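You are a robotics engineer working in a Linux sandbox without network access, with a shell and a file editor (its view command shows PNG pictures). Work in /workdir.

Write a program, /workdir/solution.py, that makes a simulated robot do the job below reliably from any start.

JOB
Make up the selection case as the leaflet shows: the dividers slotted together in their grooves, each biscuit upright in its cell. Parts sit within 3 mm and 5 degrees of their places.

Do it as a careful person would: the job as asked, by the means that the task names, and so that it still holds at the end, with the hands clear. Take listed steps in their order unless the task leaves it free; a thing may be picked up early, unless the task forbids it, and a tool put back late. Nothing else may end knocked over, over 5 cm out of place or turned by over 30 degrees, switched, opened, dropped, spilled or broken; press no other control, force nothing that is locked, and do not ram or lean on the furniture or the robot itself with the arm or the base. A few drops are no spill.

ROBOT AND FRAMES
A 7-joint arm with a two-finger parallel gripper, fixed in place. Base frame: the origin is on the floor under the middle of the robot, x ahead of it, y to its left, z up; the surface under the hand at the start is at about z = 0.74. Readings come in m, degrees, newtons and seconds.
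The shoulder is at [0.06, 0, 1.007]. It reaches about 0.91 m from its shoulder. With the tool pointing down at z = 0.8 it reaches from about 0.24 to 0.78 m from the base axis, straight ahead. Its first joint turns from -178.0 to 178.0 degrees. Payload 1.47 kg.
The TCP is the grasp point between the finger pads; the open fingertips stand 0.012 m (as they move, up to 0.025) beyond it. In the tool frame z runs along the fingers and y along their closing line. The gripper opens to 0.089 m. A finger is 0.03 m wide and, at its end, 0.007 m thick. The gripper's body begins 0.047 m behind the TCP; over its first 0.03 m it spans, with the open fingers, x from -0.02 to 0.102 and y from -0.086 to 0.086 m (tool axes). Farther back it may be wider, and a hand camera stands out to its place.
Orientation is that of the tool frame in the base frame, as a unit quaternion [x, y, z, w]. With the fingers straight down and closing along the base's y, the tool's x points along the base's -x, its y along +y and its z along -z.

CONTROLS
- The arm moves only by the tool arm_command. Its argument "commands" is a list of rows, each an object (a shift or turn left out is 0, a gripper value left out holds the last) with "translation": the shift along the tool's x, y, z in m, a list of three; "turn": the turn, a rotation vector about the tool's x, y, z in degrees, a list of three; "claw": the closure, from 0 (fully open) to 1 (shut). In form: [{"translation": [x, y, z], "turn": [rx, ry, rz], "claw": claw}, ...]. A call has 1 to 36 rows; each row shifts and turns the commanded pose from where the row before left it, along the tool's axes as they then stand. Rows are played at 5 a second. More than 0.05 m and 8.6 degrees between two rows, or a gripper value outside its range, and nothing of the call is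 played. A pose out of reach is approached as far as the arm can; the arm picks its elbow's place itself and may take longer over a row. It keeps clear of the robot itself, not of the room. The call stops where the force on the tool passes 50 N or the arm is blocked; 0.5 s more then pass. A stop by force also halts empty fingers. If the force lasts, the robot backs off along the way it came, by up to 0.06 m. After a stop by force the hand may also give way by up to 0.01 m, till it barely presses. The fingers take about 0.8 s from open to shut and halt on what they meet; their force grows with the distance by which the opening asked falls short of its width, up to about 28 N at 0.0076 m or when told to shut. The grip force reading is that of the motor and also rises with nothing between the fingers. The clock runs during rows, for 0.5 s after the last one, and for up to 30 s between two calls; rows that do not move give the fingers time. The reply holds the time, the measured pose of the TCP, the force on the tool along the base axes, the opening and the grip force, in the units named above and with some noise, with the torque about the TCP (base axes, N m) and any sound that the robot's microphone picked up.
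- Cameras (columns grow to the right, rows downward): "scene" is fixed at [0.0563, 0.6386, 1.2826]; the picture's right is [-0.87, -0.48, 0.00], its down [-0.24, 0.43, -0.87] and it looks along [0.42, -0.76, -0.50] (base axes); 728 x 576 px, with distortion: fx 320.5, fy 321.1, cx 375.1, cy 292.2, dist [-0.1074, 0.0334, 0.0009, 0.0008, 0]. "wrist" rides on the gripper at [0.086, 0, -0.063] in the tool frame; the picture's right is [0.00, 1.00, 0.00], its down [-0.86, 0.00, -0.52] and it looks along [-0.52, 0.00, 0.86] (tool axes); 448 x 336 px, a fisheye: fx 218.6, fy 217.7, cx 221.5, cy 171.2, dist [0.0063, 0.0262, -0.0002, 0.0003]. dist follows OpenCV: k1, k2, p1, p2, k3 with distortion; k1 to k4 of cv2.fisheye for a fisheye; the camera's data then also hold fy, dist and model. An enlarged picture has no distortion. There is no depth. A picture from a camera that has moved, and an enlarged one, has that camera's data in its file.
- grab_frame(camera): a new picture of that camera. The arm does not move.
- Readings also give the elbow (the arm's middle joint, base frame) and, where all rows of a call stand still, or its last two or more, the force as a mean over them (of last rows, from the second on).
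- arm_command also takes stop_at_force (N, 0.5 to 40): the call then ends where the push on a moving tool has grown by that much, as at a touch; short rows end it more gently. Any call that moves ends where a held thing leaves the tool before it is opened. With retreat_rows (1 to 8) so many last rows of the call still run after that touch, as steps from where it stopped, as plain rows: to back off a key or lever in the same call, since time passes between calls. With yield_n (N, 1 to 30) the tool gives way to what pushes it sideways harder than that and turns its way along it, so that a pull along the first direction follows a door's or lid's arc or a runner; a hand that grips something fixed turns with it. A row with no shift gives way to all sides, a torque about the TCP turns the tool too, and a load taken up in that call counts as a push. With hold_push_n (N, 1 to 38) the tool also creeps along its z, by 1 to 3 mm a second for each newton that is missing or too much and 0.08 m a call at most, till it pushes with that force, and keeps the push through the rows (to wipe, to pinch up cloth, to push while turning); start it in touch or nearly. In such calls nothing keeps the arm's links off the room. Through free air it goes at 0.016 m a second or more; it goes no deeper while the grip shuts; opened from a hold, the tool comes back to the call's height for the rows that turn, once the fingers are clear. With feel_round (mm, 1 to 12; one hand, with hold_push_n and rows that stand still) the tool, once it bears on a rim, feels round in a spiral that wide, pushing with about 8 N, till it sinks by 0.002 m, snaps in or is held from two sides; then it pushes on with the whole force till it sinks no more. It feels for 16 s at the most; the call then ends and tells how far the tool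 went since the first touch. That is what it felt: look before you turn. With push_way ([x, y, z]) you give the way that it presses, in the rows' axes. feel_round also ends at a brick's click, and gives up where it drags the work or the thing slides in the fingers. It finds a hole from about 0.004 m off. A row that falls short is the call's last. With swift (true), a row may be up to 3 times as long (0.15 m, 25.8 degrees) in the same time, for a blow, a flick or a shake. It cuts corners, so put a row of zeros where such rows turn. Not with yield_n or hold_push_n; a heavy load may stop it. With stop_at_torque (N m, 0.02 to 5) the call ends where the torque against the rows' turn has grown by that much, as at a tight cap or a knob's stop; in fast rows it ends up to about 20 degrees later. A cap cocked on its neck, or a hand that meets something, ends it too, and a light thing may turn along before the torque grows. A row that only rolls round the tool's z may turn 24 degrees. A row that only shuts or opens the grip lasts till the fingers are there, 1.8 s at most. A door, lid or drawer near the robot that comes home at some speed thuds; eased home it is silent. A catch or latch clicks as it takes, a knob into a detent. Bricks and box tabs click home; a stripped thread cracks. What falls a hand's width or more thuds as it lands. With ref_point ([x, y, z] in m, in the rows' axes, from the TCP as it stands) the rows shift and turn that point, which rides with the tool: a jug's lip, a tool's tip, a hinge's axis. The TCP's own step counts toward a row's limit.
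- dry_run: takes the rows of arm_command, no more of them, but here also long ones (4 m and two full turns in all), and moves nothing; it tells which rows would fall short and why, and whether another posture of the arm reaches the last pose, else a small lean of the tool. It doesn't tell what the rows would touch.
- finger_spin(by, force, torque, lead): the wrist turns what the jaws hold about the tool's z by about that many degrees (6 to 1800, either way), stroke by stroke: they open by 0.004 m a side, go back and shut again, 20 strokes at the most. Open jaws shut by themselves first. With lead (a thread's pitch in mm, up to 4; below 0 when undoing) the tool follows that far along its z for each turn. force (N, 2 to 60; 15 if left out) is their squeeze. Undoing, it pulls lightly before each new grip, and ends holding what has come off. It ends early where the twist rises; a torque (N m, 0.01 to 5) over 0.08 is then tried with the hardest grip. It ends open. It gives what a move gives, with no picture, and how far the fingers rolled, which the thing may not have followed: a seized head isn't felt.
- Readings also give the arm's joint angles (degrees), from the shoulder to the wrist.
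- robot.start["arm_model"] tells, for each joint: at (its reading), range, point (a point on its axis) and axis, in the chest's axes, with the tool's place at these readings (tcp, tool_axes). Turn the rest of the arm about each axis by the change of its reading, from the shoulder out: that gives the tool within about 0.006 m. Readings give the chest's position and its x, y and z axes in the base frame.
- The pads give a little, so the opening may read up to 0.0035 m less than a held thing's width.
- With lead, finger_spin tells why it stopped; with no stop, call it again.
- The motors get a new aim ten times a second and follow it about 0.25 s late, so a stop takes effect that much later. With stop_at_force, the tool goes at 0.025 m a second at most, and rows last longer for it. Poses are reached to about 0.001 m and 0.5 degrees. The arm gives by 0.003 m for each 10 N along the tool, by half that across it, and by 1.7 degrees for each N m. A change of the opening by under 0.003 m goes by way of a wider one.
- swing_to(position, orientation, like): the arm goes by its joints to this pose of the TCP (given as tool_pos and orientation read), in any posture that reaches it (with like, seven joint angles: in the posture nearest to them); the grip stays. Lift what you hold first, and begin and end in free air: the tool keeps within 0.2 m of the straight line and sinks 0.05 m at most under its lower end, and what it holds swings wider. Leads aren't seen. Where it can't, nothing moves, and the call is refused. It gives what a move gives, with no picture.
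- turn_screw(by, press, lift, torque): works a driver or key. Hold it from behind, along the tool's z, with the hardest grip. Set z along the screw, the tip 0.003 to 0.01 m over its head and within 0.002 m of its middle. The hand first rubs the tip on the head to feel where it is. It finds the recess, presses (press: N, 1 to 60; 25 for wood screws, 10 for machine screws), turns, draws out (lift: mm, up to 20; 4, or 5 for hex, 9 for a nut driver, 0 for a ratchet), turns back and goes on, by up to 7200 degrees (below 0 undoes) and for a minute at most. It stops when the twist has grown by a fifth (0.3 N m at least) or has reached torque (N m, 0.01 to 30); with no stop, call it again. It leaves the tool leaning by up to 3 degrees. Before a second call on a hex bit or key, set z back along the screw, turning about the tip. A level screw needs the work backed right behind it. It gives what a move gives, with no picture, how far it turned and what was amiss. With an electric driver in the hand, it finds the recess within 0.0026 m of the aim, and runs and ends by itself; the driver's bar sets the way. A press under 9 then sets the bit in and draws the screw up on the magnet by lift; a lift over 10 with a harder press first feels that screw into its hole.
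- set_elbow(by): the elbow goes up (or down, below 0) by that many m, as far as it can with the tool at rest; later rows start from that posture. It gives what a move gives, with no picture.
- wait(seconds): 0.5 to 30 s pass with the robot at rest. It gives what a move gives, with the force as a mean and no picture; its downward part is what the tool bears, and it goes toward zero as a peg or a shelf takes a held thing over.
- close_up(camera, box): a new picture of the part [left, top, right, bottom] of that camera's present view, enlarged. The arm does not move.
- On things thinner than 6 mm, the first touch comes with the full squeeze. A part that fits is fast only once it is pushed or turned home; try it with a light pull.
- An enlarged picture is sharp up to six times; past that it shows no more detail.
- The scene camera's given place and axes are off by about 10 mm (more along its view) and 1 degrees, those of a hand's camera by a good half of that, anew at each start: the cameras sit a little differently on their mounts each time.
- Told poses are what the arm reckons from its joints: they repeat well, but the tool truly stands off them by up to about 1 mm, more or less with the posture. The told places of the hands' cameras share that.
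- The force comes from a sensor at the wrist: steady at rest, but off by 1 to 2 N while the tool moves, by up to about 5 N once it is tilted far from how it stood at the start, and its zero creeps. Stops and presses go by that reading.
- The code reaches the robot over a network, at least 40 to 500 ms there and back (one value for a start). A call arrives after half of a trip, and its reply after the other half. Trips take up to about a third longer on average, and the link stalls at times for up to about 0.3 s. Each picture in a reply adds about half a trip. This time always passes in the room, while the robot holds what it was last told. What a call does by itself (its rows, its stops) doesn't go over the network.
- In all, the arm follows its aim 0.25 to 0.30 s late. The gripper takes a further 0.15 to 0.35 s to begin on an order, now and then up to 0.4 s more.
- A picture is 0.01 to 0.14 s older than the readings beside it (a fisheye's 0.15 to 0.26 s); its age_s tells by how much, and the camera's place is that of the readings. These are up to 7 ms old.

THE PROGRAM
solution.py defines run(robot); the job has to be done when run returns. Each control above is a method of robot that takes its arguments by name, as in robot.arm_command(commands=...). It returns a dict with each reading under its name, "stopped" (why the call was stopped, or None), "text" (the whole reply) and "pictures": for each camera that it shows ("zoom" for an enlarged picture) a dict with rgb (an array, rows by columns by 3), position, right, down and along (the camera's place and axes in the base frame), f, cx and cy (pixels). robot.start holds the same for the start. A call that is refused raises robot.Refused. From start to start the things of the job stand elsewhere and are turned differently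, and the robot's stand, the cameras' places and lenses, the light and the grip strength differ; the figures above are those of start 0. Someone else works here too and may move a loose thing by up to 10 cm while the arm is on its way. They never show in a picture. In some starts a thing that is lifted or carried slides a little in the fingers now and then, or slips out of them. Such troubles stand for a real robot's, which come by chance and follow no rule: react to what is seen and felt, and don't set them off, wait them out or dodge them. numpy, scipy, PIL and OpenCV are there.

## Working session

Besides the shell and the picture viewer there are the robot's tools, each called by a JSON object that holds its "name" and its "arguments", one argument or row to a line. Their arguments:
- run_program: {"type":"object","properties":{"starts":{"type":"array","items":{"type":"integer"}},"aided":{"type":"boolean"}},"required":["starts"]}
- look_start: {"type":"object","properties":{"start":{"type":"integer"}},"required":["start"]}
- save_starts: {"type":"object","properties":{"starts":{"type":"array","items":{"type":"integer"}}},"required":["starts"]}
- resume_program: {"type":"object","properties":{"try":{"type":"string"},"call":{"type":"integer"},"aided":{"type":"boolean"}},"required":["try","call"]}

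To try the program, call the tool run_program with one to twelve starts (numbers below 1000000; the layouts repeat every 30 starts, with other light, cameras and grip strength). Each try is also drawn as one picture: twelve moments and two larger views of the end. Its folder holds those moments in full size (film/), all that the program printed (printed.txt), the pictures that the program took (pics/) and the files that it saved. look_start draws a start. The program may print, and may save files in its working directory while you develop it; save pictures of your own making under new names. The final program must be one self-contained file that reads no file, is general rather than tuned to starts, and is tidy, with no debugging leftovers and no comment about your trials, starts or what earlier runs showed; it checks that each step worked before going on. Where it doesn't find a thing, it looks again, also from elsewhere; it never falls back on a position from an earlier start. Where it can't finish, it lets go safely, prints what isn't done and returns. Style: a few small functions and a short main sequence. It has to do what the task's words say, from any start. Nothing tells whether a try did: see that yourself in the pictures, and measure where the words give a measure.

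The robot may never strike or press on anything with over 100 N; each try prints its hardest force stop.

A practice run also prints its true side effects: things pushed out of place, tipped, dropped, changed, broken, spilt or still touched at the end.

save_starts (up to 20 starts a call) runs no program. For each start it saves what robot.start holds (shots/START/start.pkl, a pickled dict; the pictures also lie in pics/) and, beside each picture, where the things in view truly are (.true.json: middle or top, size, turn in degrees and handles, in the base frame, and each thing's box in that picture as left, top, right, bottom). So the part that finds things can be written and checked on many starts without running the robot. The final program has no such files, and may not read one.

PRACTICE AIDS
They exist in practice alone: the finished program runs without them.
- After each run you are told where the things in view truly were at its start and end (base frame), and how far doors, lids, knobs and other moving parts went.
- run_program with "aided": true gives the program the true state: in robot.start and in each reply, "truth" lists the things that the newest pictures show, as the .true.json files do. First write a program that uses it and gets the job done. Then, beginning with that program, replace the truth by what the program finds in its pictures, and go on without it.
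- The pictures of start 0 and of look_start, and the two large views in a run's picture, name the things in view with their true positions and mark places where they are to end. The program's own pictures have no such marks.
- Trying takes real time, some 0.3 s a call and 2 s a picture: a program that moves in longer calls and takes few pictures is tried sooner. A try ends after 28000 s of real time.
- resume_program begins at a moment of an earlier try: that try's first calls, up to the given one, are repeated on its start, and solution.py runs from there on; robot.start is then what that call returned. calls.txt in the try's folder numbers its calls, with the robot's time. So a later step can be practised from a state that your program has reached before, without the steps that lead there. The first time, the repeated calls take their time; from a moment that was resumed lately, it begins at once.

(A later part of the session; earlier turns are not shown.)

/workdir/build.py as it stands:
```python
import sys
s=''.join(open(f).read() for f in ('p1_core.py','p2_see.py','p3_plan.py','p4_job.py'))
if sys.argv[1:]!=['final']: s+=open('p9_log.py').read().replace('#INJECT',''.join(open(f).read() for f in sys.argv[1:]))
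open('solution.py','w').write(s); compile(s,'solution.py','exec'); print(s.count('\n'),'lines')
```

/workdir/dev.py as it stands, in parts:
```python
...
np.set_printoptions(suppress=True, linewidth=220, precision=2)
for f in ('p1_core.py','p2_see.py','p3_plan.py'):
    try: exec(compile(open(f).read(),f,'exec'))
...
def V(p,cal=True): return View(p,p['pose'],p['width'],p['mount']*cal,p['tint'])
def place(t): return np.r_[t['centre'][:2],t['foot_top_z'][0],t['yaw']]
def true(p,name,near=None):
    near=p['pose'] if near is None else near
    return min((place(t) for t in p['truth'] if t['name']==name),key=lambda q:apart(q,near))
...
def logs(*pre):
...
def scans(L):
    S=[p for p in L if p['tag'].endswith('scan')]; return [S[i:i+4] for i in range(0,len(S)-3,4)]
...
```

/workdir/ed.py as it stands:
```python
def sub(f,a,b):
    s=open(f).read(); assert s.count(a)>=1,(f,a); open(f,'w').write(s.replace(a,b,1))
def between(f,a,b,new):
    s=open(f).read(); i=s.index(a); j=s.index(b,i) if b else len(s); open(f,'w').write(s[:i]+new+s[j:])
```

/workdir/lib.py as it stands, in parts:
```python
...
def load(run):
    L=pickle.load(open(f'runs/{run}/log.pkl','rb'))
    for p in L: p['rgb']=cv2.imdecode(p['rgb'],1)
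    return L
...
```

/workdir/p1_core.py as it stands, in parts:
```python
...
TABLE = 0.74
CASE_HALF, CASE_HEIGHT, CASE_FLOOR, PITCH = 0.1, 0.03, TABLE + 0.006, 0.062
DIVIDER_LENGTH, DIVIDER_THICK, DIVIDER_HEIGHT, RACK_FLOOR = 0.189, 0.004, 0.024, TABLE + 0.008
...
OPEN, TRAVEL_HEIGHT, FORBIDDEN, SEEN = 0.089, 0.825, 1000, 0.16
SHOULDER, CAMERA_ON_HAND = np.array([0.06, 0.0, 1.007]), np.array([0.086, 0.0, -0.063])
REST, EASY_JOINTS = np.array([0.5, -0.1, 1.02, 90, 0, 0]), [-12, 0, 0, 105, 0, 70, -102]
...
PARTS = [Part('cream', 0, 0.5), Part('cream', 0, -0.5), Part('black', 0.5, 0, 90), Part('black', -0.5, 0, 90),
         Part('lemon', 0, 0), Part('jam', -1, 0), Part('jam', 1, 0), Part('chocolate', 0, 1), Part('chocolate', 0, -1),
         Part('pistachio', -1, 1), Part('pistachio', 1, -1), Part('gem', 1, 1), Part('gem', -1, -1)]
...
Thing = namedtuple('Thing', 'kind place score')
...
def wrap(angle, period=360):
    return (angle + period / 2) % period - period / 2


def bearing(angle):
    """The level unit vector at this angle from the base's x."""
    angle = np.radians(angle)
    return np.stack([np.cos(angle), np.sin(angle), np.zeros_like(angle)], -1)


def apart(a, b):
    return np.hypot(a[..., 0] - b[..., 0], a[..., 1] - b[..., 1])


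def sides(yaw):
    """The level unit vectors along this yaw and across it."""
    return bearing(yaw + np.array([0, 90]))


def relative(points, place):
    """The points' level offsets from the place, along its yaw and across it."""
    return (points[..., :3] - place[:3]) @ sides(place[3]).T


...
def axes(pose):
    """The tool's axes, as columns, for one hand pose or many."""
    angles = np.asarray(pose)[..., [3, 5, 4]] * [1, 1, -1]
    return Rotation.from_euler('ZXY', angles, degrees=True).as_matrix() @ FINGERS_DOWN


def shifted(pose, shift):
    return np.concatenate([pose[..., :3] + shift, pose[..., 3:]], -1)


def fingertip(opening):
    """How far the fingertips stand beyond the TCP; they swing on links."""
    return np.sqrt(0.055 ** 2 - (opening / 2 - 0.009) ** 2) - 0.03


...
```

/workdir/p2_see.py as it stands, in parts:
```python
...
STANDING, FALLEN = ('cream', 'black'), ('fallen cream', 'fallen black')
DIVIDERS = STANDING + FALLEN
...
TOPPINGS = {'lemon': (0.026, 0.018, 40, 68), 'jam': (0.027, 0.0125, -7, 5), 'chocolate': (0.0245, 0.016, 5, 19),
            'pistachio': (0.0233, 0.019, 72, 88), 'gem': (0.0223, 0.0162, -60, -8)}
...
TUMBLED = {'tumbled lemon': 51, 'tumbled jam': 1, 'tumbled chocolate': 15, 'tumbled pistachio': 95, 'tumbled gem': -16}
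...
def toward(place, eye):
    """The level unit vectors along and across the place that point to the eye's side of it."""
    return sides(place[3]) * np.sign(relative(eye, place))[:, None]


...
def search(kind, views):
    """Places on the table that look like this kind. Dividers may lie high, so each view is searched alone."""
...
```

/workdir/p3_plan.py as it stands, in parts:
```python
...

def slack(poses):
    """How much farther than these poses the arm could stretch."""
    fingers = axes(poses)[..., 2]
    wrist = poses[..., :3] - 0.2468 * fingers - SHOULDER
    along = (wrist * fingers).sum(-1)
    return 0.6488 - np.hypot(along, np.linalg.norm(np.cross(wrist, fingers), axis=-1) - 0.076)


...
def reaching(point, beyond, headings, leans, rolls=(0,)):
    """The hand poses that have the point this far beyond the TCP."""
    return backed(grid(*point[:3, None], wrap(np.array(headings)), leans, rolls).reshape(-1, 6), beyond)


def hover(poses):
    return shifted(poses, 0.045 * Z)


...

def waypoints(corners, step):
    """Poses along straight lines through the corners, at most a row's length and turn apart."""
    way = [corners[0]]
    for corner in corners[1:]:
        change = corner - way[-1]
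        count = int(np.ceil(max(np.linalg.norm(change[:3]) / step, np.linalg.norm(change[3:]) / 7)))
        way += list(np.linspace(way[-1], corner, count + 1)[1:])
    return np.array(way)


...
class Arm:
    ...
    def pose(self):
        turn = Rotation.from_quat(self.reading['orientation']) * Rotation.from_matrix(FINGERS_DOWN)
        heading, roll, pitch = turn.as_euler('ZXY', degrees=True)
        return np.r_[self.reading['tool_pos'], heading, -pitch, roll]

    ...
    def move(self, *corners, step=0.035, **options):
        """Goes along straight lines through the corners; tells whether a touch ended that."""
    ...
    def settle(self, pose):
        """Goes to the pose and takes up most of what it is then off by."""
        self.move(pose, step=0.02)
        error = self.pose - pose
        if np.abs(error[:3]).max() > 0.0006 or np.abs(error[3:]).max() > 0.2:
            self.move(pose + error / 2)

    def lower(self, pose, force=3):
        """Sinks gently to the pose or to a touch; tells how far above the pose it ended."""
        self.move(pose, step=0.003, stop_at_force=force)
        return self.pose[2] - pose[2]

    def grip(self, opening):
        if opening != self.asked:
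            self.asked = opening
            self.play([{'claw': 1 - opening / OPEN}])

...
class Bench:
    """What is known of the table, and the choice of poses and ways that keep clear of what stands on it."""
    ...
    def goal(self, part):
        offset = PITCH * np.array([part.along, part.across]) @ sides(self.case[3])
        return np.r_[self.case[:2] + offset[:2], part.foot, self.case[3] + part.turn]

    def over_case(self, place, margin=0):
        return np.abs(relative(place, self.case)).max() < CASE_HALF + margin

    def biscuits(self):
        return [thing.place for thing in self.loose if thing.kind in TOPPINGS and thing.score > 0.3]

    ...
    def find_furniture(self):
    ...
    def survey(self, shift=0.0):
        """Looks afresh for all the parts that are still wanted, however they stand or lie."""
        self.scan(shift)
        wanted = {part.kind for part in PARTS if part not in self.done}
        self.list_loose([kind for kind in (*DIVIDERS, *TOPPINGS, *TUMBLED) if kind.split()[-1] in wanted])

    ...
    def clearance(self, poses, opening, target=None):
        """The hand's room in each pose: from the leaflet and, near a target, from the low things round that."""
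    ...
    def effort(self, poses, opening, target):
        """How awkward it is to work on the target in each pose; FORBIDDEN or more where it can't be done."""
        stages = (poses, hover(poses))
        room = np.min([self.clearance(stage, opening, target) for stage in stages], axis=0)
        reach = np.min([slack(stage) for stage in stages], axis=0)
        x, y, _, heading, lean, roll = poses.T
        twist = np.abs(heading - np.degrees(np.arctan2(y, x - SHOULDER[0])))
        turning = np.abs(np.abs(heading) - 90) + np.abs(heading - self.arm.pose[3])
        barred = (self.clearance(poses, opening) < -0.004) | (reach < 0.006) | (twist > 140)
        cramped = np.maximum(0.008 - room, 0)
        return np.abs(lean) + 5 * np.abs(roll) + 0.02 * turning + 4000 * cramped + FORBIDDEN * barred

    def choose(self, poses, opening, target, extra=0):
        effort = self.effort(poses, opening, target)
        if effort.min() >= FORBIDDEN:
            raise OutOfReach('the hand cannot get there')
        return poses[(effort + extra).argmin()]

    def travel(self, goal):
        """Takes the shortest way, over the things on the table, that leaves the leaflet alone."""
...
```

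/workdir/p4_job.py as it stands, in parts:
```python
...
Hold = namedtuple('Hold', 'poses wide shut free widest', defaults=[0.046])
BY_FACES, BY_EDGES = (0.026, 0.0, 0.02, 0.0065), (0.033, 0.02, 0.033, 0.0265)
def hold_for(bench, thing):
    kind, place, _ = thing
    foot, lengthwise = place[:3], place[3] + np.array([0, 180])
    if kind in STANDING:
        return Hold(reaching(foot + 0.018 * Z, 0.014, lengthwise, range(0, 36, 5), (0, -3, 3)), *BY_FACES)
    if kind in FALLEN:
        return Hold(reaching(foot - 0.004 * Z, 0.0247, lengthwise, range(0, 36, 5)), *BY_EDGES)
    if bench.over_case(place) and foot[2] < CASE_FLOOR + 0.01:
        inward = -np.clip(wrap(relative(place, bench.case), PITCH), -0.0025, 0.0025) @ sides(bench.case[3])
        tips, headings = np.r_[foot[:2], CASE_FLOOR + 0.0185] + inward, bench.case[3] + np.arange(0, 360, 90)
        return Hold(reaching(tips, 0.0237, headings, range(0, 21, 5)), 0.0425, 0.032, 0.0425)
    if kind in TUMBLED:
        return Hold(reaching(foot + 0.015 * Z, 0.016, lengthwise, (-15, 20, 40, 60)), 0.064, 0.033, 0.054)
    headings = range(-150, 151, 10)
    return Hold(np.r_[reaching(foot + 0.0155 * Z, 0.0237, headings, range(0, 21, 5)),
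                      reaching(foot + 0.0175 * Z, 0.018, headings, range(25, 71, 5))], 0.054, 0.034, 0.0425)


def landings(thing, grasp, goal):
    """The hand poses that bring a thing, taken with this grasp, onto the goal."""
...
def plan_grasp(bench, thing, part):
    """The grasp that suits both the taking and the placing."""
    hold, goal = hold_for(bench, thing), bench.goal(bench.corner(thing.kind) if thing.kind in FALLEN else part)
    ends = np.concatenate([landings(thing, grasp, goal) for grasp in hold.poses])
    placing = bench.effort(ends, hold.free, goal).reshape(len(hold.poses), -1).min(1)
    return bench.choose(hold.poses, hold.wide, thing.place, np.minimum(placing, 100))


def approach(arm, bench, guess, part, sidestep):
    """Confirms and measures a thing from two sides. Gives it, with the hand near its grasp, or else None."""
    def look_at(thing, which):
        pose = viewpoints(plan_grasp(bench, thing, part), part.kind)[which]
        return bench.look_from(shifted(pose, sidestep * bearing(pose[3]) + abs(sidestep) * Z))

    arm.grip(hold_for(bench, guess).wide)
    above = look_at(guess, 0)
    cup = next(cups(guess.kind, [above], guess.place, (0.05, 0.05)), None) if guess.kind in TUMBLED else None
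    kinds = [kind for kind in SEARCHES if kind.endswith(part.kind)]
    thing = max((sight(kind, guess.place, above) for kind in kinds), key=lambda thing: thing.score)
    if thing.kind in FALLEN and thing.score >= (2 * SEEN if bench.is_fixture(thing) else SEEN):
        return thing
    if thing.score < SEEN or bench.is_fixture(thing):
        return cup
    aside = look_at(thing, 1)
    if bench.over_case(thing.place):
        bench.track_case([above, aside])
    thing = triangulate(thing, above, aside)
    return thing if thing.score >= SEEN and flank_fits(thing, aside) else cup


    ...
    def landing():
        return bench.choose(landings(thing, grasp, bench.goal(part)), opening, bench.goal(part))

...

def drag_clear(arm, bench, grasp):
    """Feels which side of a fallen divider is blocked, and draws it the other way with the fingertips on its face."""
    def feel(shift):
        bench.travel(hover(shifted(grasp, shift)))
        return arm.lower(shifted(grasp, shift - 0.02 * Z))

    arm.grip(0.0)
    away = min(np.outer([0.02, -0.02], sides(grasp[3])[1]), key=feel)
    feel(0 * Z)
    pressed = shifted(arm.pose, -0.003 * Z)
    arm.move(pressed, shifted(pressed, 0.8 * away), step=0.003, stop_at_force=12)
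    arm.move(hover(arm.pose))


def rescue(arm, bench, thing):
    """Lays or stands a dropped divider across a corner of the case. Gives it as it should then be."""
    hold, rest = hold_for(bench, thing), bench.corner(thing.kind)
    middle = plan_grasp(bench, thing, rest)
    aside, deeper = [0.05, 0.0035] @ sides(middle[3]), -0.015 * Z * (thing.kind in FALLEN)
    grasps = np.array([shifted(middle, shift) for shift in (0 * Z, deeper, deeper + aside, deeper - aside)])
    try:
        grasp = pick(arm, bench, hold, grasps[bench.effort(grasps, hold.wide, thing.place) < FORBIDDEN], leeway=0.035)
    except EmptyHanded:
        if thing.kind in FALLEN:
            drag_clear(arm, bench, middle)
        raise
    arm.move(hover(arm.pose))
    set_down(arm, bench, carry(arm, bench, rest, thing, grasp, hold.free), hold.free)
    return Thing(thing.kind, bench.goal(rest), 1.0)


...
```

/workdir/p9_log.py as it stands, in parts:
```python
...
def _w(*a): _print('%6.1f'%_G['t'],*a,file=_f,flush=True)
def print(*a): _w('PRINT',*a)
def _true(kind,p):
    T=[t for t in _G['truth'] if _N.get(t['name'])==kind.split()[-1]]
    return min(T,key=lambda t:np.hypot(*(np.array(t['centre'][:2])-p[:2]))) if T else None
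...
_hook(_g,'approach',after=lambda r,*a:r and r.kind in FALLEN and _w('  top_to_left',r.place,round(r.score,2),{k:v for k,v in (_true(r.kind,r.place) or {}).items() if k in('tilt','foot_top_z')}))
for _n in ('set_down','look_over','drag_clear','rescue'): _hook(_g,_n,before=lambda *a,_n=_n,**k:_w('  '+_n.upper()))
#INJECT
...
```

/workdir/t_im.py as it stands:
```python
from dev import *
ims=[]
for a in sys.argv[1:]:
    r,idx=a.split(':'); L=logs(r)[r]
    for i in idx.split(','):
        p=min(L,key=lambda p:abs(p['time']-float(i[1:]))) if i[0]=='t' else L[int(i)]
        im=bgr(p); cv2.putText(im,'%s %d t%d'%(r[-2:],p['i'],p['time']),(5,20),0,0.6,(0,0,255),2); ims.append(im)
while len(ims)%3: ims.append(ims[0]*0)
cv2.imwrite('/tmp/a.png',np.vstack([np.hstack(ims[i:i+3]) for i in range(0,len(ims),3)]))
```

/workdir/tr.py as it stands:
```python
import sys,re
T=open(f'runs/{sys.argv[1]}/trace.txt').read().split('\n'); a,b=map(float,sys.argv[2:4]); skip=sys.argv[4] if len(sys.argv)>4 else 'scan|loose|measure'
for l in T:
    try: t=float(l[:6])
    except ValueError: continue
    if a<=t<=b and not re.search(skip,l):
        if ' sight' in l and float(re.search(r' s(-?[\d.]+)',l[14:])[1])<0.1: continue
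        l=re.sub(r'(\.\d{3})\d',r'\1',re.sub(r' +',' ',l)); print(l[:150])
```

```bash
cd /workdir && cat > t_cell2.py <<'E'
import glob,re,sys,numpy as np,collections
np.set_printoptions(suppress=True,precision=2,linewidth=200)
R=[]
vec=lambda pat,l:np.array(re.search(pat+r' ?\[(.*?)\]',l)[1].split(),float)
for f in sorted(sum([glob.glob(f'runs/{q}*/trace.txt') for q in sys.argv[1:]],[])):
    T=open(f).read().split('\n'); stood=None
    for i,l in enumerate(T):
        if ' picked' in l: pk=vec('picked',l)
        if ' stood' in l: stood=vec('stood',l); low=vec('lower',T[i-1])
        if 'SITS' in l and ' tri ' in T[i-1] and 'cream' not in l and 'black' not in l and stood is not None and 'case' in T[i-2]:
            e=vec('err',T[i-1]); c=vec('err',T[i-2]); case=vec('case',T[i-2]); k=l.split()[3]; m=vec(k,l); p=vec(k,T[i-1])
            a=np.radians(case[3]); mb=m[0]*np.array([np.cos(a),np.sin(a)])+m[1]*np.array([-np.sin(a),np.cos(a)])
            R.append(np.r_[np.hypot(p[0]-0.06,p[1]),pk[4],mb,mb-(e-c)[:2],low[:2],stood[:2]]); stood=None
R=np.array(R); print(len(R)); print('dist lean meas_xy true_xy lower_xy stood_xy')
for lo,hi in ((0,.45),(.45,.52),(.52,.58),(.58,.63),(.63,.68),(.68,.72),(.72,.9)):
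    s=R[(R[:,0]>lo)&(R[:,0]<=hi)]
    if len(s): print(lo,len(s),s.mean(0),s.std(0)[2:6], np.hypot(*s[:,4:6].T).max().round(1))
print(np.percentile(np.hypot(*R[:,4:6].T),[50,90,99,100]),np.percentile(np.hypot(*R[:,2:4].T),[50,90,99,100]))
E
python3 t_cell2.py 033 024 023
```

```text
305
dist lean meas_xy true_xy lower_xy stood_xy
0 15 [ 0.41 -0.07  0.06  0.37  0.06  0.38  0.03 -0.17  0.04  0.01] [0.8  0.59 0.59 0.77] 2.0
0.45 59 [ 0.48  0.85 -0.16  0.16 -0.11 -0.01  0.06 -0.02  0.06  0.06] [0.73 0.63 0.68 0.74] 2.0
0.52 88 [ 0.55  0.47 -0.18 -0.07  0.02 -0.3   0.06  0.08 -0.   -0.05] [0.73 0.57 0.78 0.75] 2.3
0.58 81 [ 0.61  1.19 -0.16 -0.05  0.07 -0.37  0.11  0.   -0.03 -0.04] [0.79 0.58 0.86 0.78] 2.6
0.63 39 [ 0.66 -0.01 -0.38  0.2  -0.04 -0.28  0.09  0.11 -0.03 -0.01] [0.81 0.63 0.93 0.69] 2.4
0.68 15 [ 0.69  0.99 -0.65  0.05 -0.2   0.04  0.27 -0.09 -0.15 -0.02] [0.77 0.77 0.68 0.88] 2.3
0.72 8 [ 0.75 12.47 -0.84 -0.2   0.37 -0.18  0.06 -0.04  0.09  0.04] [0.67 0.47 0.89 0.82] 2.1
[1.01 1.71 2.34 2.64] [0.8  1.51 2.5  3.08]
```

```bash
cd /workdir && cat inj_bis.py inj_drop.py inj_drag.py | head -70; cat runs/033_start168/calls.txt | sed -n '1,5p'; grep -n "INSTALL ('lemon" runs/033_start{102,103,106,168}/trace.txt
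```

```text
_DROP=TOPPINGS; _SEED=1
_hook(_g,"approach",after=lambda r,*a:r and r.kind in TUMBLED and _w("  top_to_left CUP",_err(r)))
_rng=None; _play=Arm.play; _G['drop']=None; _G['dropped']=set()
def _after_grip(r,arm,opening):
    global _rng
    _rng=_rng or np.random.default_rng(int(arm.robot.start['pictures']['wrist']['rgb'].sum())+_SEED)
    p=_G.get('part')
    if _G['tag'].endswith('/pick') and arm.holding and p not in _G['dropped'] and p.kind in _DROP:
        _G['dropped'].add(p); _G['drop']=int(_rng.integers(2,14))
_hook(Arm,'grip',after=_after_grip)
def _play2(arm,rows,**o):
    k=_G['drop']
    if k is None: return _play(arm,rows,**o)
    if k>=len(rows)-2 and _G['tag'].endswith('/pick'):
        _G['drop']=k-(len(rows)-2); return _play(arm,rows,**o)
    k=min(k,len(rows)-1); _G['drop']=None; rows=[dict(r) for r in rows[:k+3]]; rows[k]['claw']=1-(arm.opening+0.007)/OPEN
    _play(arm,rows+[{},{}]); _play(arm,[{'claw':1-arm.asked/OPEN}]); arm.look()
    t=_true(_G['part'].kind,arm.pose); _w('DROPPED',k,t and (t['centre'],t['yaw'],t['tilt'],t['foot_top_z']))
    raise Trouble('injected drop')
Arm.play=_play2
def run(robot):
    arm=Arm(robot); bench=Bench(arm); arm.asked=0.0
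    def tr():
        arm.look(); T=[t for t in _G['truth'] if 'divider' in t['name'] and t['name'] in _N]; t=max(T,key=lambda t:t['tilt']); c=np.array(t['centre'])
        B=min((np.array(q['centre']) for q in T if q is not t),key=lambda q:apart(q,c)); h=wrap(t['yaw']-60,180)+60
        across=sides(h)[1]*np.sign(sides(h)[1]@(c-B)); return c,h,across,round((c-B)@across*1e3,1)
    arm.grip(0.033); bench.travel(np.array([0.5,0.35,0.98,90,0,0]))
    for off in (0.0,0.0015,0.003):
        c,h,across,gap=tr(); g=reaching(c+off*across,0.0247,[h],[0])[0]
        bench.travel(hover(g)); arm.settle(backed(g,0.02)); s=arm.lower(shifted(g,-0.006*Z),force=4)
        _print('probe',off,gap,'tip',round(arm.pose[2]-0.0247,4),'lat',round((arm.pose-g)[:3]@across,4)); bench.travel(shifted(g,0.1*Z))
    for press,roll,step,opn,opt in ((0.004,0,0.003,0,{}),(0.008,0,0.003,0,{}),(0.004,15,0.003,0,{}),(0.004,0,0.02,0,{}),(0.004,0,0.003,0.008,{}),(0.008,0,0.003,0,dict(stop_at_force=15))):
        c,h,across,gap=tr(); sg=np.sign(across@sides(h)[1])
        g=reaching(c,0.0243,[h],[0],[-roll*sg])[0]
        bench.travel(hover(g)); arm.grip(opn)
        s=arm.lower(shifted(g,-0.005*Z)); arm.move(shifted(arm.pose,-press*Z)); f=arm.reading['ft_force']; p=arm.pose
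        arm.move(shifted(arm.pose,0.008*across),step=step,**opt); f2=arm.reading['ft_force']; q=arm.pose
        bench.travel(shifted(g,0.12*Z)); arm.grip(0.06); c2,_,_,gap2=tr(); _print('drag',press,roll,step,opn,f,f2,'hand',round((q-p)[:3]@across*1e3,1),'moved',round((c2-c)@across*1e3,1),gap2)
1 5.9 s swing_to
2 8.3 s arm_command
3 8.6 s grab_frame
4 11.4 s arm_command
5 11.6 s grab_frame
runs/033_start102/trace.txt:61: 164.6 INSTALL ('lemon', 0, 0, 0, 0.746)
runs/033_start103/trace.txt:61: 174.6 INSTALL ('lemon', 0, 0, 0, 0.746)
runs/033_start106/trace.txt:63: 172.0 INSTALL ('lemon', 0, 0, 0, 0.746)
runs/033_start168/trace.txt:62: 198.4 INSTALL ('lemon', 0, 0, 0, 0.746)
runs/033_start168/trace.txt:273: 984.8 INSTALL ('lemon', 0, 0, 0, 0.746)
```

```bash
cd /workdir && cp p?_*.py old/ && python3 - <<'E'
from ed import *
sub('p4_job.py','''    """The grasp that suits both the taking and the placing."""
''','''    """The grasp that suits both the taking and the placing, and has the thing midway between the fingers."""
''')
sub('p4_job.py','''    return bench.choose(hold.poses, hold.wide, thing.place, np.minimum(placing, 100))
''','''    askew = np.array([abs(relative(thing.place, grasp)[1]) for grasp in hold.poses])
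    extra = np.minimum(placing, 100) + 20000 * np.maximum(askew - 0.0014, 0)
    return bench.choose(hold.poses, hold.wide, thing.place, extra)
''')
sub('p3_plan.py','''        cramped = np.maximum(0.008 - room, 0)
''','''        cramped = np.maximum(0.008 - room, 0) + np.maximum(0.011 - reach, 0)
''')
between('p4_job.py','def drag_clear(','def rescue(','''def feel(arm, bench, pose):
    """Lowers the shut fingertips onto what is under this pose; tells at what height they touch."""
    arm.grip(0.0)
    bench.travel(hover(pose))
    arm.lower(shifted(pose, -0.02 * Z))
    return arm.pose[2]


def drag(arm, bench, pose, shift):
    """Draws a thing along with the fingertips on its top."""
    feel(arm, bench, pose)
    pressed = shifted(arm.pose, -0.003 * Z)
    arm.move(pressed, shifted(pressed, shift), step=0.003, stop_at_force=12)
    arm.move(hover(arm.pose))


def drag_clear(arm, bench, grasp):
    """Feels which side of a fallen divider is blocked, and draws it the other way."""
    away = min(np.outer([0.02, -0.02], sides(grasp[3])[1]), key=lambda side: feel(arm, bench, shifted(grasp, side)))
    drag(arm, bench, grasp, 0.8 * away)


''')
E
cat > inj_off.py <<'E'
_rng2=np.random.default_rng(5); _G['offset']=set(); _stand=stand_in
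def stand_in(arm,landing):
    p=_G['part']
    if p in _G['offset']: return _stand(arm,landing)
    _G['offset'].add(p); d=_rng2.uniform(-0.007,0.007,2); _w('OFFSET',d*1e3)
    tips=landing[2]+fingertip(arm.opening)*axes(landing)[2,2]-CASE_FLOOR
    arm.settle(shifted(landing,(0.0255-tips)*Z+d@sides(landing[3])))
E
sed -n '30,75p' runs/033_start168/calls.txt | tr '\n' ';' | cut -c1-300; grep -n " 198\.[0-9] s\| 19[0-9]\.[0-9] s" runs/033_start168/calls.txt; grep -n " 16[0-9]\.[0-9] s" runs/033_start102/calls.txt
```

```text
30 67.0 s arm_command;31 68.4 s arm_command;32 70.6 s arm_command;33 72.0 s arm_command;34 73.9 s arm_command;35 74.1 s grab_frame;36 76.1 s arm_command;37 76.4 s grab_frame;38 79.9 s arm_command;39 80.2 s grab_frame;40 82.2 s arm_command;41 82.4 s grab_frame;42 84.3 s arm_command;43 85.9 s arm_comm
104:104 190.8 s arm_command
105:105 192.9 s arm_command
106:106 194.3 s arm_command
107:107 196.2 s arm_command
108:108 196.4 s grab_frame
109:109 198.4 s arm_command
110:110 198.7 s grab_frame
103:103 160.0 s arm_command
104:104 161.2 s arm_command
105:105 162.8 s arm_command
106:106 162.9 s grab_frame
107:107 164.6 s arm_command
108:108 164.6 s grab_frame
109:109 166.0 s arm_command
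110:110 168.9 s arm_command
111:111 169.0 s grab_frame
```

```bash
cd /workdir && python3 - <<'E'
from dev import *
for x,y in ((0.76,0.27),(0.795,0.27),(0.81,0.27),(0.825,0.27),(0.84,0.27)):
    P=reaching(np.array([x,y,CASE_FLOOR+0.018]),0.0237,[0],range(0,41,5))
    print(x,(slack(P)*1e3).round(0),(slack(hover(P))*1e3).round(0))
import glob,json
C=[]
for f in glob.glob('shots/*/pics/*scene*.true.json')+glob.glob('shots/*/*scene*.true.json'):
    T=json.load(open(f)); T=T if isinstance(T,list) else T.get('things',T)
    for t in T:
        if t.get('name')=='selection case': C.append((int(f.split('/')[1])%30,*t['centre'][:2],t['yaw']))
print(sorted(set(C)))
E
grep -h "picked" runs/033_start168/trace.txt | tail -8
```

```text
0.76 [-26.  -4.  17.  37.  56.  73.  89. 103. 114.] [-29.  -7.  15.  36.  55.  74.  91. 106. 119.]
0.795 [-59. -37. -15.   5.  24.  41.  57.  71.  83.] [-62. -39. -18.   3.  23.  42.  59.  74.  87.]
0.81 [-73. -51. -29.  -9.  10.  28.  43.  57.  69.] [-76. -53. -32. -11.   9.  28.  45.  60.  73.]
0.825 [-87. -65. -43. -23.  -4.  14.  30.  44.  55.] [-90. -67. -46. -25.  -5.  14.  31.  46.  59.]
0.84 [-101.  -79.  -57.  -37.  -18.   -0.   16.   30.   42.] [-104.  -82.  -60.  -39.  -19.    0.   17.   32.   46.]
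[(0, 0.597, 0.047, -98.0), (1, 0.594, 0.262, -94.0), (2, 0.611, 0.048, -77.0), (3, 0.52, 0.055, -79.0), (4, 0.583, 0.085, -89.0), (5, 0.596, 0.208, -90.0), (6, 0.504, 0.156, -90.0), (7, 0.63, 0.256, -87.0), (8, 0.499, 0.166, -1.0), (9, 0.596, 0.163, -96.0), (10, 0.592, 0.099, 101.0), (11, 0.656, 0.055, -95.0), (12, 0.599, 0.097, -88.0), (13, 0.646, 0.143, -90.0), (14, 0.693, 0.096, -97.0), (15, 0.582, 0.217, -88.0), (16, 0.514, 0.248, -96.0), (17, 0.65, 0.115, 4.0), (18, 0.732, 0.205, -2.0), (19, 0.655, 0.183, -91.0)]
 586.1   picked [ 0.4866 -0.1891  0.7797 90.2288  9.574  -0.1818] 0.0392 12.8
 664.0   picked [ 0.5329 -0.1694  0.7792 89.8499 15.0339  0.1015] 0.0392 12.9
 706.6   picked [  0.6867   0.0152   0.7821 -89.7365   4.8641   0.4754] 0.04 13.8
 793.4   picked [ 0.4647  0.1844  0.7793 90.081  -0.0001 -0.162 ] 0.0396 14.4
 832.4   picked [ 0.4511  0.0577  0.7801 89.8384  0.3239  0.1625] 0.0396 14.0
 873.2   picked [ 0.4626 -0.1046  0.7794 89.7958 10.0667 -0.4703] 0.0392 13.7
 912.1   picked [  0.6699  -0.121    0.7817 -90.0519  19.8704   0.1736] 0.04 14.2
 954.3   picked [  0.7659   0.0178   0.7823 -90.0005   0.1621  -0.3242] 0.04 14.3
```

```bash
cd /workdir && cat > t_lim.py <<'E'
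from dev import *
exec(open('p4_job.py').read())
class A: pose=REST; opening=0.04
b=Bench(A)
for yaw in (-14,0,14):
  for y in (0.05,0.16,0.26,0.29):
    out=[]
    for x in np.arange(0.70,0.80,0.01):
        b.case=np.array([x,y,TABLE,yaw]); worst=[]
        for part in PARTS:
            th=Thing(part.kind,np.array([0.5,0.4 if part.kind in STANDING else -0.2,RACK_FLOOR if part.kind in STANDING else TABLE,0]),1)
            g=plan_grasp(b,th,part); e=b.effort(landings(th,g,b.goal(part)),0.04,b.goal(part)).min()
            worst.append(99 if e>=FORBIDDEN else g[4])
        out.append('%2d/%2d'%(max(worst[:4]),max(worst[4:])))
    print(yaw,y,' '.join(out))
E
python3 t_lim.py; python3 - <<'E'
import glob,re,numpy as np
for f in sorted(glob.glob('/workdir/runs/0[23]*/trace.txt')):
    C=[np.array(m.split(),float) for m in re.findall(r' case \[(.*?)\] s0.[345]',open(f).read())]
    if C:
        d=np.array(C)[:,:2]-C[0][:2]; k=np.hypot(*d.T).argmax()
        if np.hypot(*d[k])>0.006: print(f.split('/')[3],C[0][:2].round(3),(d[k]*1e3).round())
E
```

```text
-14 0.05  0/ 5  0/ 5  0/10  0/10  0/15  0/15  5/20 15/20 25/25 99/25 99/30
-14 0.16  0/10  0/15  0/15  5/15 10/20 15/25 20/25 20/30 25/30 35/35 99/40
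-14 0.26  5/20  5/25 10/25 15/30 20/35 25/35 30/40 30/45 35/99 99/99 99/99
-14 0.29 10/25 10/30 15/30 20/35 25/40 30/45 35/99 35/99 99/99 99/99 99/99
0 0.05  0/ 0  0/ 5  0/ 5  0/10  0/10  0/15 99/15 99/15 99/20 99/20 99/25
0 0.16  0/10  0/10  0/10  0/15  5/15 15/20 99/20 99/25 99/25 99/30 99/35
0 0.26  5/15  5/20 10/20 15/25 25/25 99/30 99/35 99/35 99/40 99/45 99/99
0 0.29  5/20 10/25 15/25 25/30 35/30 99/35 99/40 99/40 99/45 99/99 99/99
14 0.05  0/ 5  0/ 5  0/ 5  0/10  0/10  0/15 10/15 99/20 99/20 99/25 99/25
14 0.16  0/ 5  0/ 5  0/10  0/10  0/15 99/15 99/20 99/20 99/25 99/25 99/30
14 0.26  0/15  5/15 99/15 99/20 99/20 99/25 99/25 99/30 99/35 99/35 99/40
14 0.29 10/15 99/20 99/20 99/25 99/25 99/30 99/30 99/35 99/35 99/40 99/45
025_start120 [0.597 0.047] [-14.  -0.]
025_start127 [0.629 0.257] [6. 0.]
033_start104 [0.693 0.095] [1. 7.]
```

```bash
cd /workdir && python3 tr.py 033_start104 100 200 'scan|measure' | cut -c1-260 | head -24; ls runs/033_start104/film | head -20; grep -n " 12[0-9]\.[0-9] s" runs/033_start104/calls.txt; python3 t_im.py 033_start104:t128,t131,t140
```

```text
 106.4 sight 18 black [ 0.747 0.322 0.748 -87.75 ] s0.38 err [ 0.3 -1. 0. ] dyaw 0.2 tilt 0
 108.2 tri 19 black [ 0.747 0.322 0.747 -87.75 ] s0.38 err [ 0.3 -0.8 -0.6] dyaw 0.2 tilt 0
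 115.3 lower [-0.3 -0.3 0.7] [-0.3, 0.2, 0.2]
 118.3 picked [ 0.746 0.317 0.779 92.323 20.234 -3.132] 0.004 26.2
 120.3 STOP stopped in row 7: the held thing left the tool; the commanded pose is now the me [0.710, 0.263, 0.828] 0.0
 132.3 loose bla(0.70,0.33)0.63 bla(0.79,0.32)0.36 bla(0.58,-0.16)0.35 bla(0.75,-0.34)0.30 falen (0.81,0.32)0.58 falen (0.78,0.09)0.43 falen (0.69,0.0
 157.8 sight 27 black [ 0.708 0.321 0.748 -87.4 ] s0.40 err [ 0.4 -0.3 0. ] dyaw 0.6 tilt 0
 159.6 tri 28 black [ 0.708 0.321 0.748 -87.4 ] s0.40 err [ 0.4 -0.3 0. ] dyaw 0.6 tilt 0
 165.5 lower [ 0.4 0.2 -0.2] [-0.2, 0.2, -0.2]
 168.6 picked [ 0.708 0.321 0.779 92.594 -0.066 -2.915] 0.004 25.5
 179.7 lower [-0.7 -0.6 1.9] [-0.1, 0.3, 0.3]
 185.6 sight 31 black [ 0.697 0.125 0.746 173.55 ] s0.40 err [ 1.3 -1.5 0. ] dyaw -0.5 tilt 0
 187.3 tri 32 black [ 0.697 0.125 0.744 173.25 ] s0.38 err [ 1.4 -1.9 -1.7] dyaw -0.8 tilt 0
 187.3 SITS True black [-1.2 0. -1.7] s0.38
 187.3 INSTALL ('black', -0.5, 0, 90, 0.746)
 199.2 loose bla(0.79,0.30)0.35 bla(0.58,-0.16)0.31 bla(0.72,0.24)0.30 bla(0.68,-0.26)0.26 falen (0.81,0.32)0.58 falen (0.70,0.13)0.52 falen (0.78,0.0
00_0s.png
01_42s.png
02_78s.png
03_120s.png
04_186s.png
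05_273s.png
06_352s.png
07_487s.png
08_682s.png
09_844s.png
10_987s.png
11_1157s.png
72:72 120.3 s arm_command
73:73 121.9 s wait
74:74 124.6 s arm_command
75:75 124.7 s grab_frame
76:76 127.2 s arm_command
77:77 127.2 s grab_frame
78:78 129.8 s arm_command
79:79 129.8 s grab_frame
```

View /tmp/a.png

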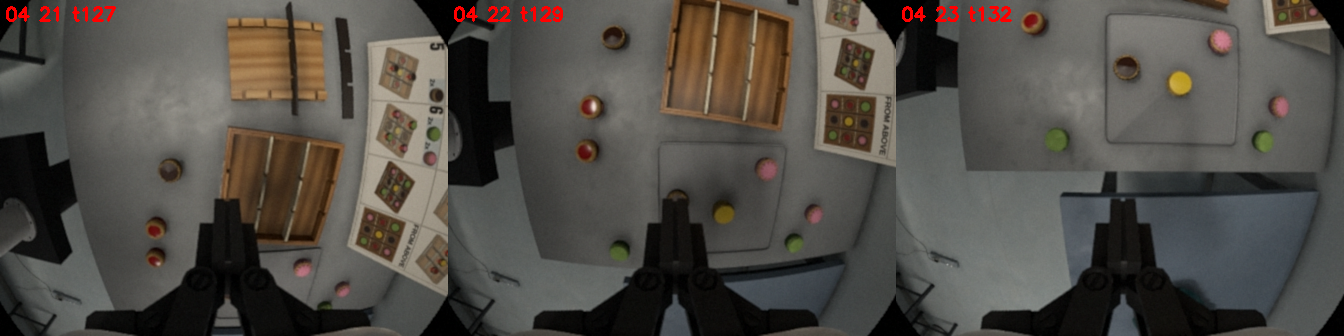

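```bash
cd /workdir && python3 - <<'E'
import glob,re,numpy as np
t,f=[],[]
for fn in sorted(glob.glob('runs/03[0-3]*/trace.txt')):
    for l in open(fn):
        if ' sight' in l and 'fallen' in l:
            s=float(re.search(r' s(-?[\d.]+)',l[14:])[1]); m=re.search(r'err \[(.*?)\] dyaw (\S+) tilt (\S+)',l)
            ok=m and np.hypot(*np.array(m[1].split(),float)[:2])<25 and float(m[3])>45
            if s>0.08: (t if ok else f).append(s)
print('true',np.histogram(t,[.08,.12,.16,.2,.24,.28,.32,.4,1])[0]); print('false',np.histogram(f,[.08,.12,.16,.2,.24,.28,.32,.4,1])[0])
E
```

```text
true [ 3 14 10  5  5  6 21 53]
false [18 34 18  0  0  0  0  0]
```

```bash
cd /workdir && python3 - <<'E'
from ed import *
sub('p4_job.py','(2 * SEEN if bench','(1.6 * SEEN if bench')
sub('p3_plan.py','''def waypoints(''','''def rakes(place):
    """The hand poses that stretch out to put the fingertips on a far divider, toward its nearer end."""
    point = place[:3] + 0.06 * toward(place, SHOULDER)[0] + 0.012 * Z
    return reaching(point + 0.014 * bearing(outward(point)), fingertip(0), [outward(point)], range(40, 61, 5))


def waypoints(''')
sub('p3_plan.py','''def slack(''','''def outward(points):
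    """The bearings of the points from the shoulder."""
    return np.degrees(np.arctan2(points[..., 1], points[..., 0] - SHOULDER[0]))


def slack(''')
sub('p3_plan.py','''        x, y, _, heading, lean, roll = poses.T
        twist = np.abs(heading - np.degrees(np.arctan2(y, x - SHOULDER[0])))
''','''        heading, lean, roll = poses.T[3:]
''')
sub('p3_plan.py','(twist > 140)','(np.abs(heading - outward(poses)) > 140)')
sub('p4_job.py','''        return Hold(reaching(foot - 0.004 * Z, 0.0247, lengthwise, range(0, 36, 5)), *BY_EDGES)
''','''        poses = reaching(foot - 0.004 * Z, 0.0247, lengthwise, range(0, 36, 5))
        return Hold(poses if bench.effort(poses, BY_EDGES[0], place).min() < FORBIDDEN else rakes(place), *BY_EDGES)
''')
sub('p4_job.py','''    aside, deeper = [0.05''','''    if middle[4] > 35:
        return drag(arm, bench, thing, middle, -0.035 * bearing(middle[3]))
    aside, deeper = [0.05''')
sub('p4_job.py','''"""Lays or stands a dropped divider across a corner of the case. Gives it as it should then be."""''',
 '''"""Puts a dropped divider across a corner of the case, or first draws it nearer. Gives it as it should then be."""''')
between('p4_job.py','def drag(','def rescue(','''def drag(arm, bench, thing, pose, shift):
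    """Draws a thing along with the fingertips on its top. Gives it as it should then be."""
    feel(arm, bench, pose)
    pressed = shifted(arm.pose, (-0.001 if thing.kind in TOPPINGS else -0.003) * Z)
    arm.move(pressed, shifted(pressed, shift), step=0.003, stop_at_force=12)
    arm.move(hover(arm.pose))
    return Thing(thing.kind, shifted(thing.place, shift / 2), 1.0)


def drag_clear(arm, bench, thing, grasp):
    """Feels which side of a fallen divider is blocked, and draws it the other way."""
    away = min(np.outer([0.02, -0.02], sides(grasp[3])[1]), key=lambda side: feel(arm, bench, shifted(grasp, side)))
    drag(arm, bench, thing, grasp, 0.8 * away)


''')
sub('p4_job.py','drag_clear(arm, bench, middle)','drag_clear(arm, bench, thing, middle)')
sub('p3_plan.py','''    def biscuits(self):''','''    def off_centre(self, place):
        """How far a biscuit that stands in a cell is from the middle of that cell; None for one that is elsewhere."""
        if self.over_case(place) and place[2] < CASE_FLOOR + 0.01:
            return wrap(relative(place, self.case), PITCH)

    def biscuits(self):''')
E
python3 - <<'E'
import sys; sys.path.insert(0,'/workdir')
from ed import *
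import os; os.chdir('/workdir')
between('p3_plan.py','    def off_centre','    def biscuits','''    def in_cell(self, thing):
        return thing.kind not in DIVIDERS and self.over_case(thing.place) and thing.place[2] < CASE_FLOOR + 0.01

    def inward(self, place, most):
        """The shift from this place toward the middle of its cell, by so much at most along each wall."""
        return -np.clip(wrap(relative(place, self.case), PITCH), -most, most) @ sides(self.case[3])

''')
between('p4_job.py','    if bench.over_case(place) and foot[2]','    if kind in TUMBLED:','''    if bench.in_cell(thing):
        tips = np.r_[foot[:2], CASE_FLOOR + 0.0185] + bench.inward(place, 0.0025)
        headings = bench.case[3] + np.arange(0, 360, 90)
        return Hold(reaching(tips, 0.0237, headings, range(0, 21, 5)), 0.0425, 0.032, 0.0425)
''')
sub('p9_log.py',"'drag_clear',","'drag_clear','drag',")
E
cat > inj_res.py <<'E'
_fill=fill_case
def fill_case(arm,bench):
    C=_true('case',bench.case); bench.case[3]+=round((C['yaw']-bench.case[3])/90)*90
    for p in PARTS:
        t=_true(p.kind,bench.goal(p))
        if t and apart(np.array(t['centre']),bench.goal(p))<0.004: bench.done.append(p)
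    bench.survey(); _fill(arm,bench)
E
python3 build.py inj_res.py inj_off.py
```

```text
1225 lines
```

{"name": "resume_program", "arguments": {
  "try": "033_start104",
  "call": 73,
  "aided": true
}}

```text
start 104: the program ran to its end; ended at 449 s after 187 calls; force stops 0; side effects: none; picture: runs/034_start104/film.png
truly, at the start (base frame, m): selection case middle [0.693, 0.096, 0.755], turned -97.0 degrees; cream divider middle [0.627, 0.319, 0.76], turned -88.0 degrees; cream divider middle [0.667, 0.32, 0.76], turned -88.0 degrees; black divider middle [0.707, 0.322, 0.76], turned -88.0 degrees; black divider middle [0.747, 0.323, 0.76], turned -88.0 degrees; iced gem middle [0.899, -0.18, 0.754], turned 89.0 degrees; chocolate cup middle [0.611, -0.14, 0.757], turned 105.0 degrees; pistachio macaron middle [0.865, -0.248, 0.754], turned 30.0 degrees; jam drop middle [0.47, 0.022, 0.754], turned 151.0 degrees; lemon round middle [0.693, -0.162, 0.757], turned -96.0 degrees; jam drop middle [0.458, -0.051, 0.754], turned 10.0 degrees; pistachio macaron middle [0.499, -0.253, 0.754], turned -156.0 degrees; chocolate cup middle [0.509, 0.136, 0.754], turned -12.0 degrees; iced gem middle [0.766, -0.082, 0.757], turned 26.0 degrees
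truly, at the end (base frame, m): selection case middle [0.693, 0.097, 0.755], turned -97.0 degrees; cream divider middle [0.662, 0.1, 0.758], turned -97.0 degrees; cream divider middle [0.724, 0.093, 0.758], turned -97.0 degrees; black divider middle [0.689, 0.066, 0.758], turned 174.0 degrees; black divider middle [0.816, 0.322, 0.742], turned -86.0 degrees; iced gem middle [0.899, -0.18, 0.754], turned 89.0 degrees; chocolate cup middle [0.611, -0.14, 0.757], turned 105.0 degrees; pistachio macaron middle [0.865, -0.248, 0.754], turned 30.0 degrees; jam drop middle [0.47, 0.022, 0.754], turned 151.0 degrees; lemon round middle [0.693, -0.162, 0.757], turned -96.0 degrees; jam drop middle [0.458, -0.051, 0.754], turned 10.0 degrees; pistachio macaron middle [0.499, -0.253, 0.754], turned -156.0 degrees; chocolate cup middle [0.509, 0.136, 0.754], turned -12.0 degrees; iced gem middle [0.766, -0.082, 0.757], turned 26.0 degrees; baking tray middle [0.693, -0.152, 0.744], turned -90.0 degrees
```

```bash
cd /workdir && python3 tr.py 034_start104 90 450 'scan|measure|loose' | head -20; python3 - <<'E'
from dev import *
exec(open('p4_job.py').read())
L=logs('034')['034_start104']
class A: pose=REST; opening=0.033
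b=Bench(A); b.views=[V(p) for p in scans(L)[1]]; b.find_furniture(); print(b.leaflet)
pl=np.array([0.816,0.322,0.74,-86]); P=rakes(pl); print(P[0]*[1e3,1e3,1e3,1,1,1],slack(P)*1e3,slack(hover(P))*1e3,b.clearance(P,0.033)*1e3,b.effort(P,0.033,pl))
E
```

```text
 144.0 cal (array([-0.002, 0.003, 0.003, -0.003, -0.003, 0.000]), array([ 0.692, 0.095, 0.74 , 83.332]))
 164.9 INSTALL ('black', 0.5, 0, 90, 0.746)
 222.9 sight 23 black [ 0.707 0.321 0.748 -87.4 ] s0.39 err [-0.3 -0.1 0. ] dyaw 0.6 tilt 0
 224.7 tri 24 black [ 0.707 0.321 0.748 -87.4 ] s0.39 err [-0.3 -0.3 0.5] dyaw 0.6 tilt 0
 231.6 lower [ 0.5 -0.1 0.9] [0.1, 0.1, 0.2]
 234.6 picked [ 0.707 0.321 0.781 92.347 0.188 -2.679] 0.004 25.5
 246.5 lower [ 0.1 0.3 11.6] [-0.1, 0.5, 0.2]
 248.2 lower [-0.1 0.2 2.9] [0.0, 0.0, 0.8]
 254.3 sight 27 black [ 0.690 0.064 0.746 -6.3 ] s0.40 err [ 1.8 -1.1 0. ] dyaw -0.3 tilt 0
 256.0 tri 28 black [ 0.691 0.064 0.745 -6.4 ] s0.40 err [ 2. -1.1 -0.7] dyaw -0.4 tilt 0
 256.0 SITS True black [ 1. 0.2 -0.7] s0.40
 256.0 INSTALL ('black', -0.5, 0, 90, 0.746)
 259.7 sight 29 black [ 0.579 -0.160 0.748 -90.1 ] s0.13 err [-109.7 -226.8 2. ] dyaw -84.1 tilt 0
 261.5 sight 30 black [ 0.579 -0.165 0.748 -89.8 ] s0.11 err [-109.3 -231.3 2. ] dyaw -83.8 tilt 0
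 307.7 sight 42 black [ 0.578 -0.143 0.748 -90.45 ] s0.19 err [-110.6 -209.9 2. ] dyaw -84.4 tilt 0
 309.4 tri 43 black [ 0.578 -0.145 0.761 -90.45 ] s0.03 err [-110.6 -211.5 15.3] dyaw -84.4 tilt 0
 313.2 sight 44 black [ 0.704 -0.260 0.748 0.2 ] s0.22 err [ 15.4 -326.3 2. ] dyaw 6.2 tilt 0
 314.9 tri 45 black [ 0.706 -0.260 0.74 0.2 ] s0.25 err [ 17.1 -326.5 -6. ] dyaw 6.2 tilt 0
 351.4 sight 53 black [ 0.705 -0.259 0.748 0.35 ] s0.27 err [ 16.2 -325.3 2. ] dyaw 6.3 tilt 0
 353.2 tri 54 black [ 0.706 -0.26 0.74 0.45 ] s0.28 err [ 17.7 -326. -6. ] dyaw 6.4 tilt 0
[0.88 0.16 0.74 1.5 ]
[818.68 261.63 770.58  19.03  40.     0.  ] [55.29 64.25 70.24 73.11 72.81] [60.9  71.57 79.37 84.11 85.67] [24.72 25.77 26.83 27.87 28.9 ] [46.13 55.11 63.91 72.5  80.86]
```

```bash
cd /workdir && grep -E "loose" runs/034_start104/trace.txt | sed -n '2,3p' | cut -c1-260; grep " sight" runs/034_start104/trace.txt | grep -E "\[ ?0\.(79|8)" | cut -c1-140 | head -14; python3 t_im.py 034_start104:14,15,16
```

```text
 164.9 loose bla(0.70,0.33)0.50 bla(0.58,-0.16)0.32 bla(0.74,-0.34)0.27 bla(0.69,-0.26)0.25 falen (0.81,0.32)0.58 falen (0.78,0.09)0.45 falen (0.69,0.02)0.30 falen (0.80,0.54)0.20 lem(0.69,-0.16)0.61 jam(0.46,-0.05)0.49 jam(0.47,0.02)0.34 cho(0.51,0.14)0.41 ch
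 195.4 loose bla(0.70,0.33)0.47 bla(0.58,-0.16)0.36 bla(0.68,-0.26)0.26 bla(0.84,0.08)0.24 falen (0.81,0.32)0.58 falen (0.78,0.09)0.44 falen (0.68,0.02)0.32 falen (0.72,0.40)0.25 lem(0.69,-0.16)0.62 jam(0.46,-0.05)0.49 jam(0.47,0.02)0.32 cho(0.51,0.14)0.39 cho
 216.3   sight 21 fallen black [ 0.8173  0.3222  0.7439 93.9   ] s-0.10 err [1.3 0.2 3.9] dyaw -0.1 tilt 90
 218.0   sight 22 fallen black [ 0.816   0.3201  0.74   93.8   ] s-0.10 err [ 0.  -1.9  0. ] dyaw -0.2 tilt 90
 300.8   sight 40 fallen black [ 0.8169  0.319   0.7418 94.    ] s-0.10 err [ 0.9 -3.   1.8] dyaw 0.0 tilt 90
 302.4   sight 41 fallen black [ 0.8164  0.3203  0.74   93.775 ] s-0.10 err [ 0.4 -1.7  0. ] dyaw -0.2 tilt 90
 342.5   sight 50 fallen black [ 0.816   0.3266  0.74   93.85  ] s-0.10 err [-0.   4.6  0. ] dyaw -0.1 tilt 90
 344.2   sight 51 fallen black [ 0.8172  0.3146  0.7408 93.95  ] s-0.10 err [ 1.2 -7.4  0.8] dyaw -0.1 tilt 90
 345.8   sight 52 fallen black [ 0.8162  0.3206  0.74   93.85  ] s-0.10 err [ 0.2 -1.4  0. ] dyaw -0.1 tilt 90
 401.4   sight 64 fallen black [  0.6898   0.0744   0.7594 173.25  ] s0.11 err [ 0.8  8.4 13.4] dyaw -0.8 tilt 0
 405.9   sight 66 fallen black [ 0.8184  0.2966  0.7407 93.9   ] s-0.10 err [  2.4 -25.4   0.7] dyaw -0.1 tilt 90
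 407.6   sight 67 fallen black [ 0.8163  0.3206  0.74   93.7   ] s-0.10 err [ 0.3 -1.4  0. ] dyaw -0.3 tilt 90
```

View /tmp/a.png

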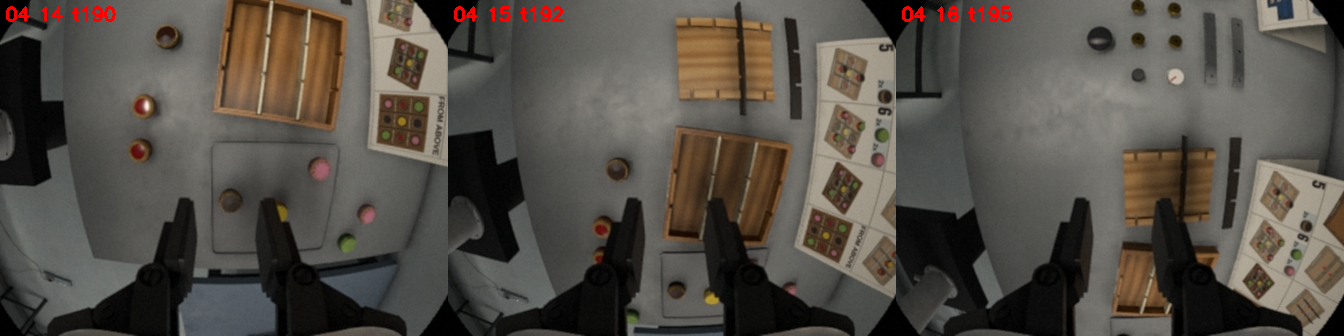

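```bash
cd /workdir && python3 t_im.py 034_start104:20,21,22
```

```text
(no output)
```

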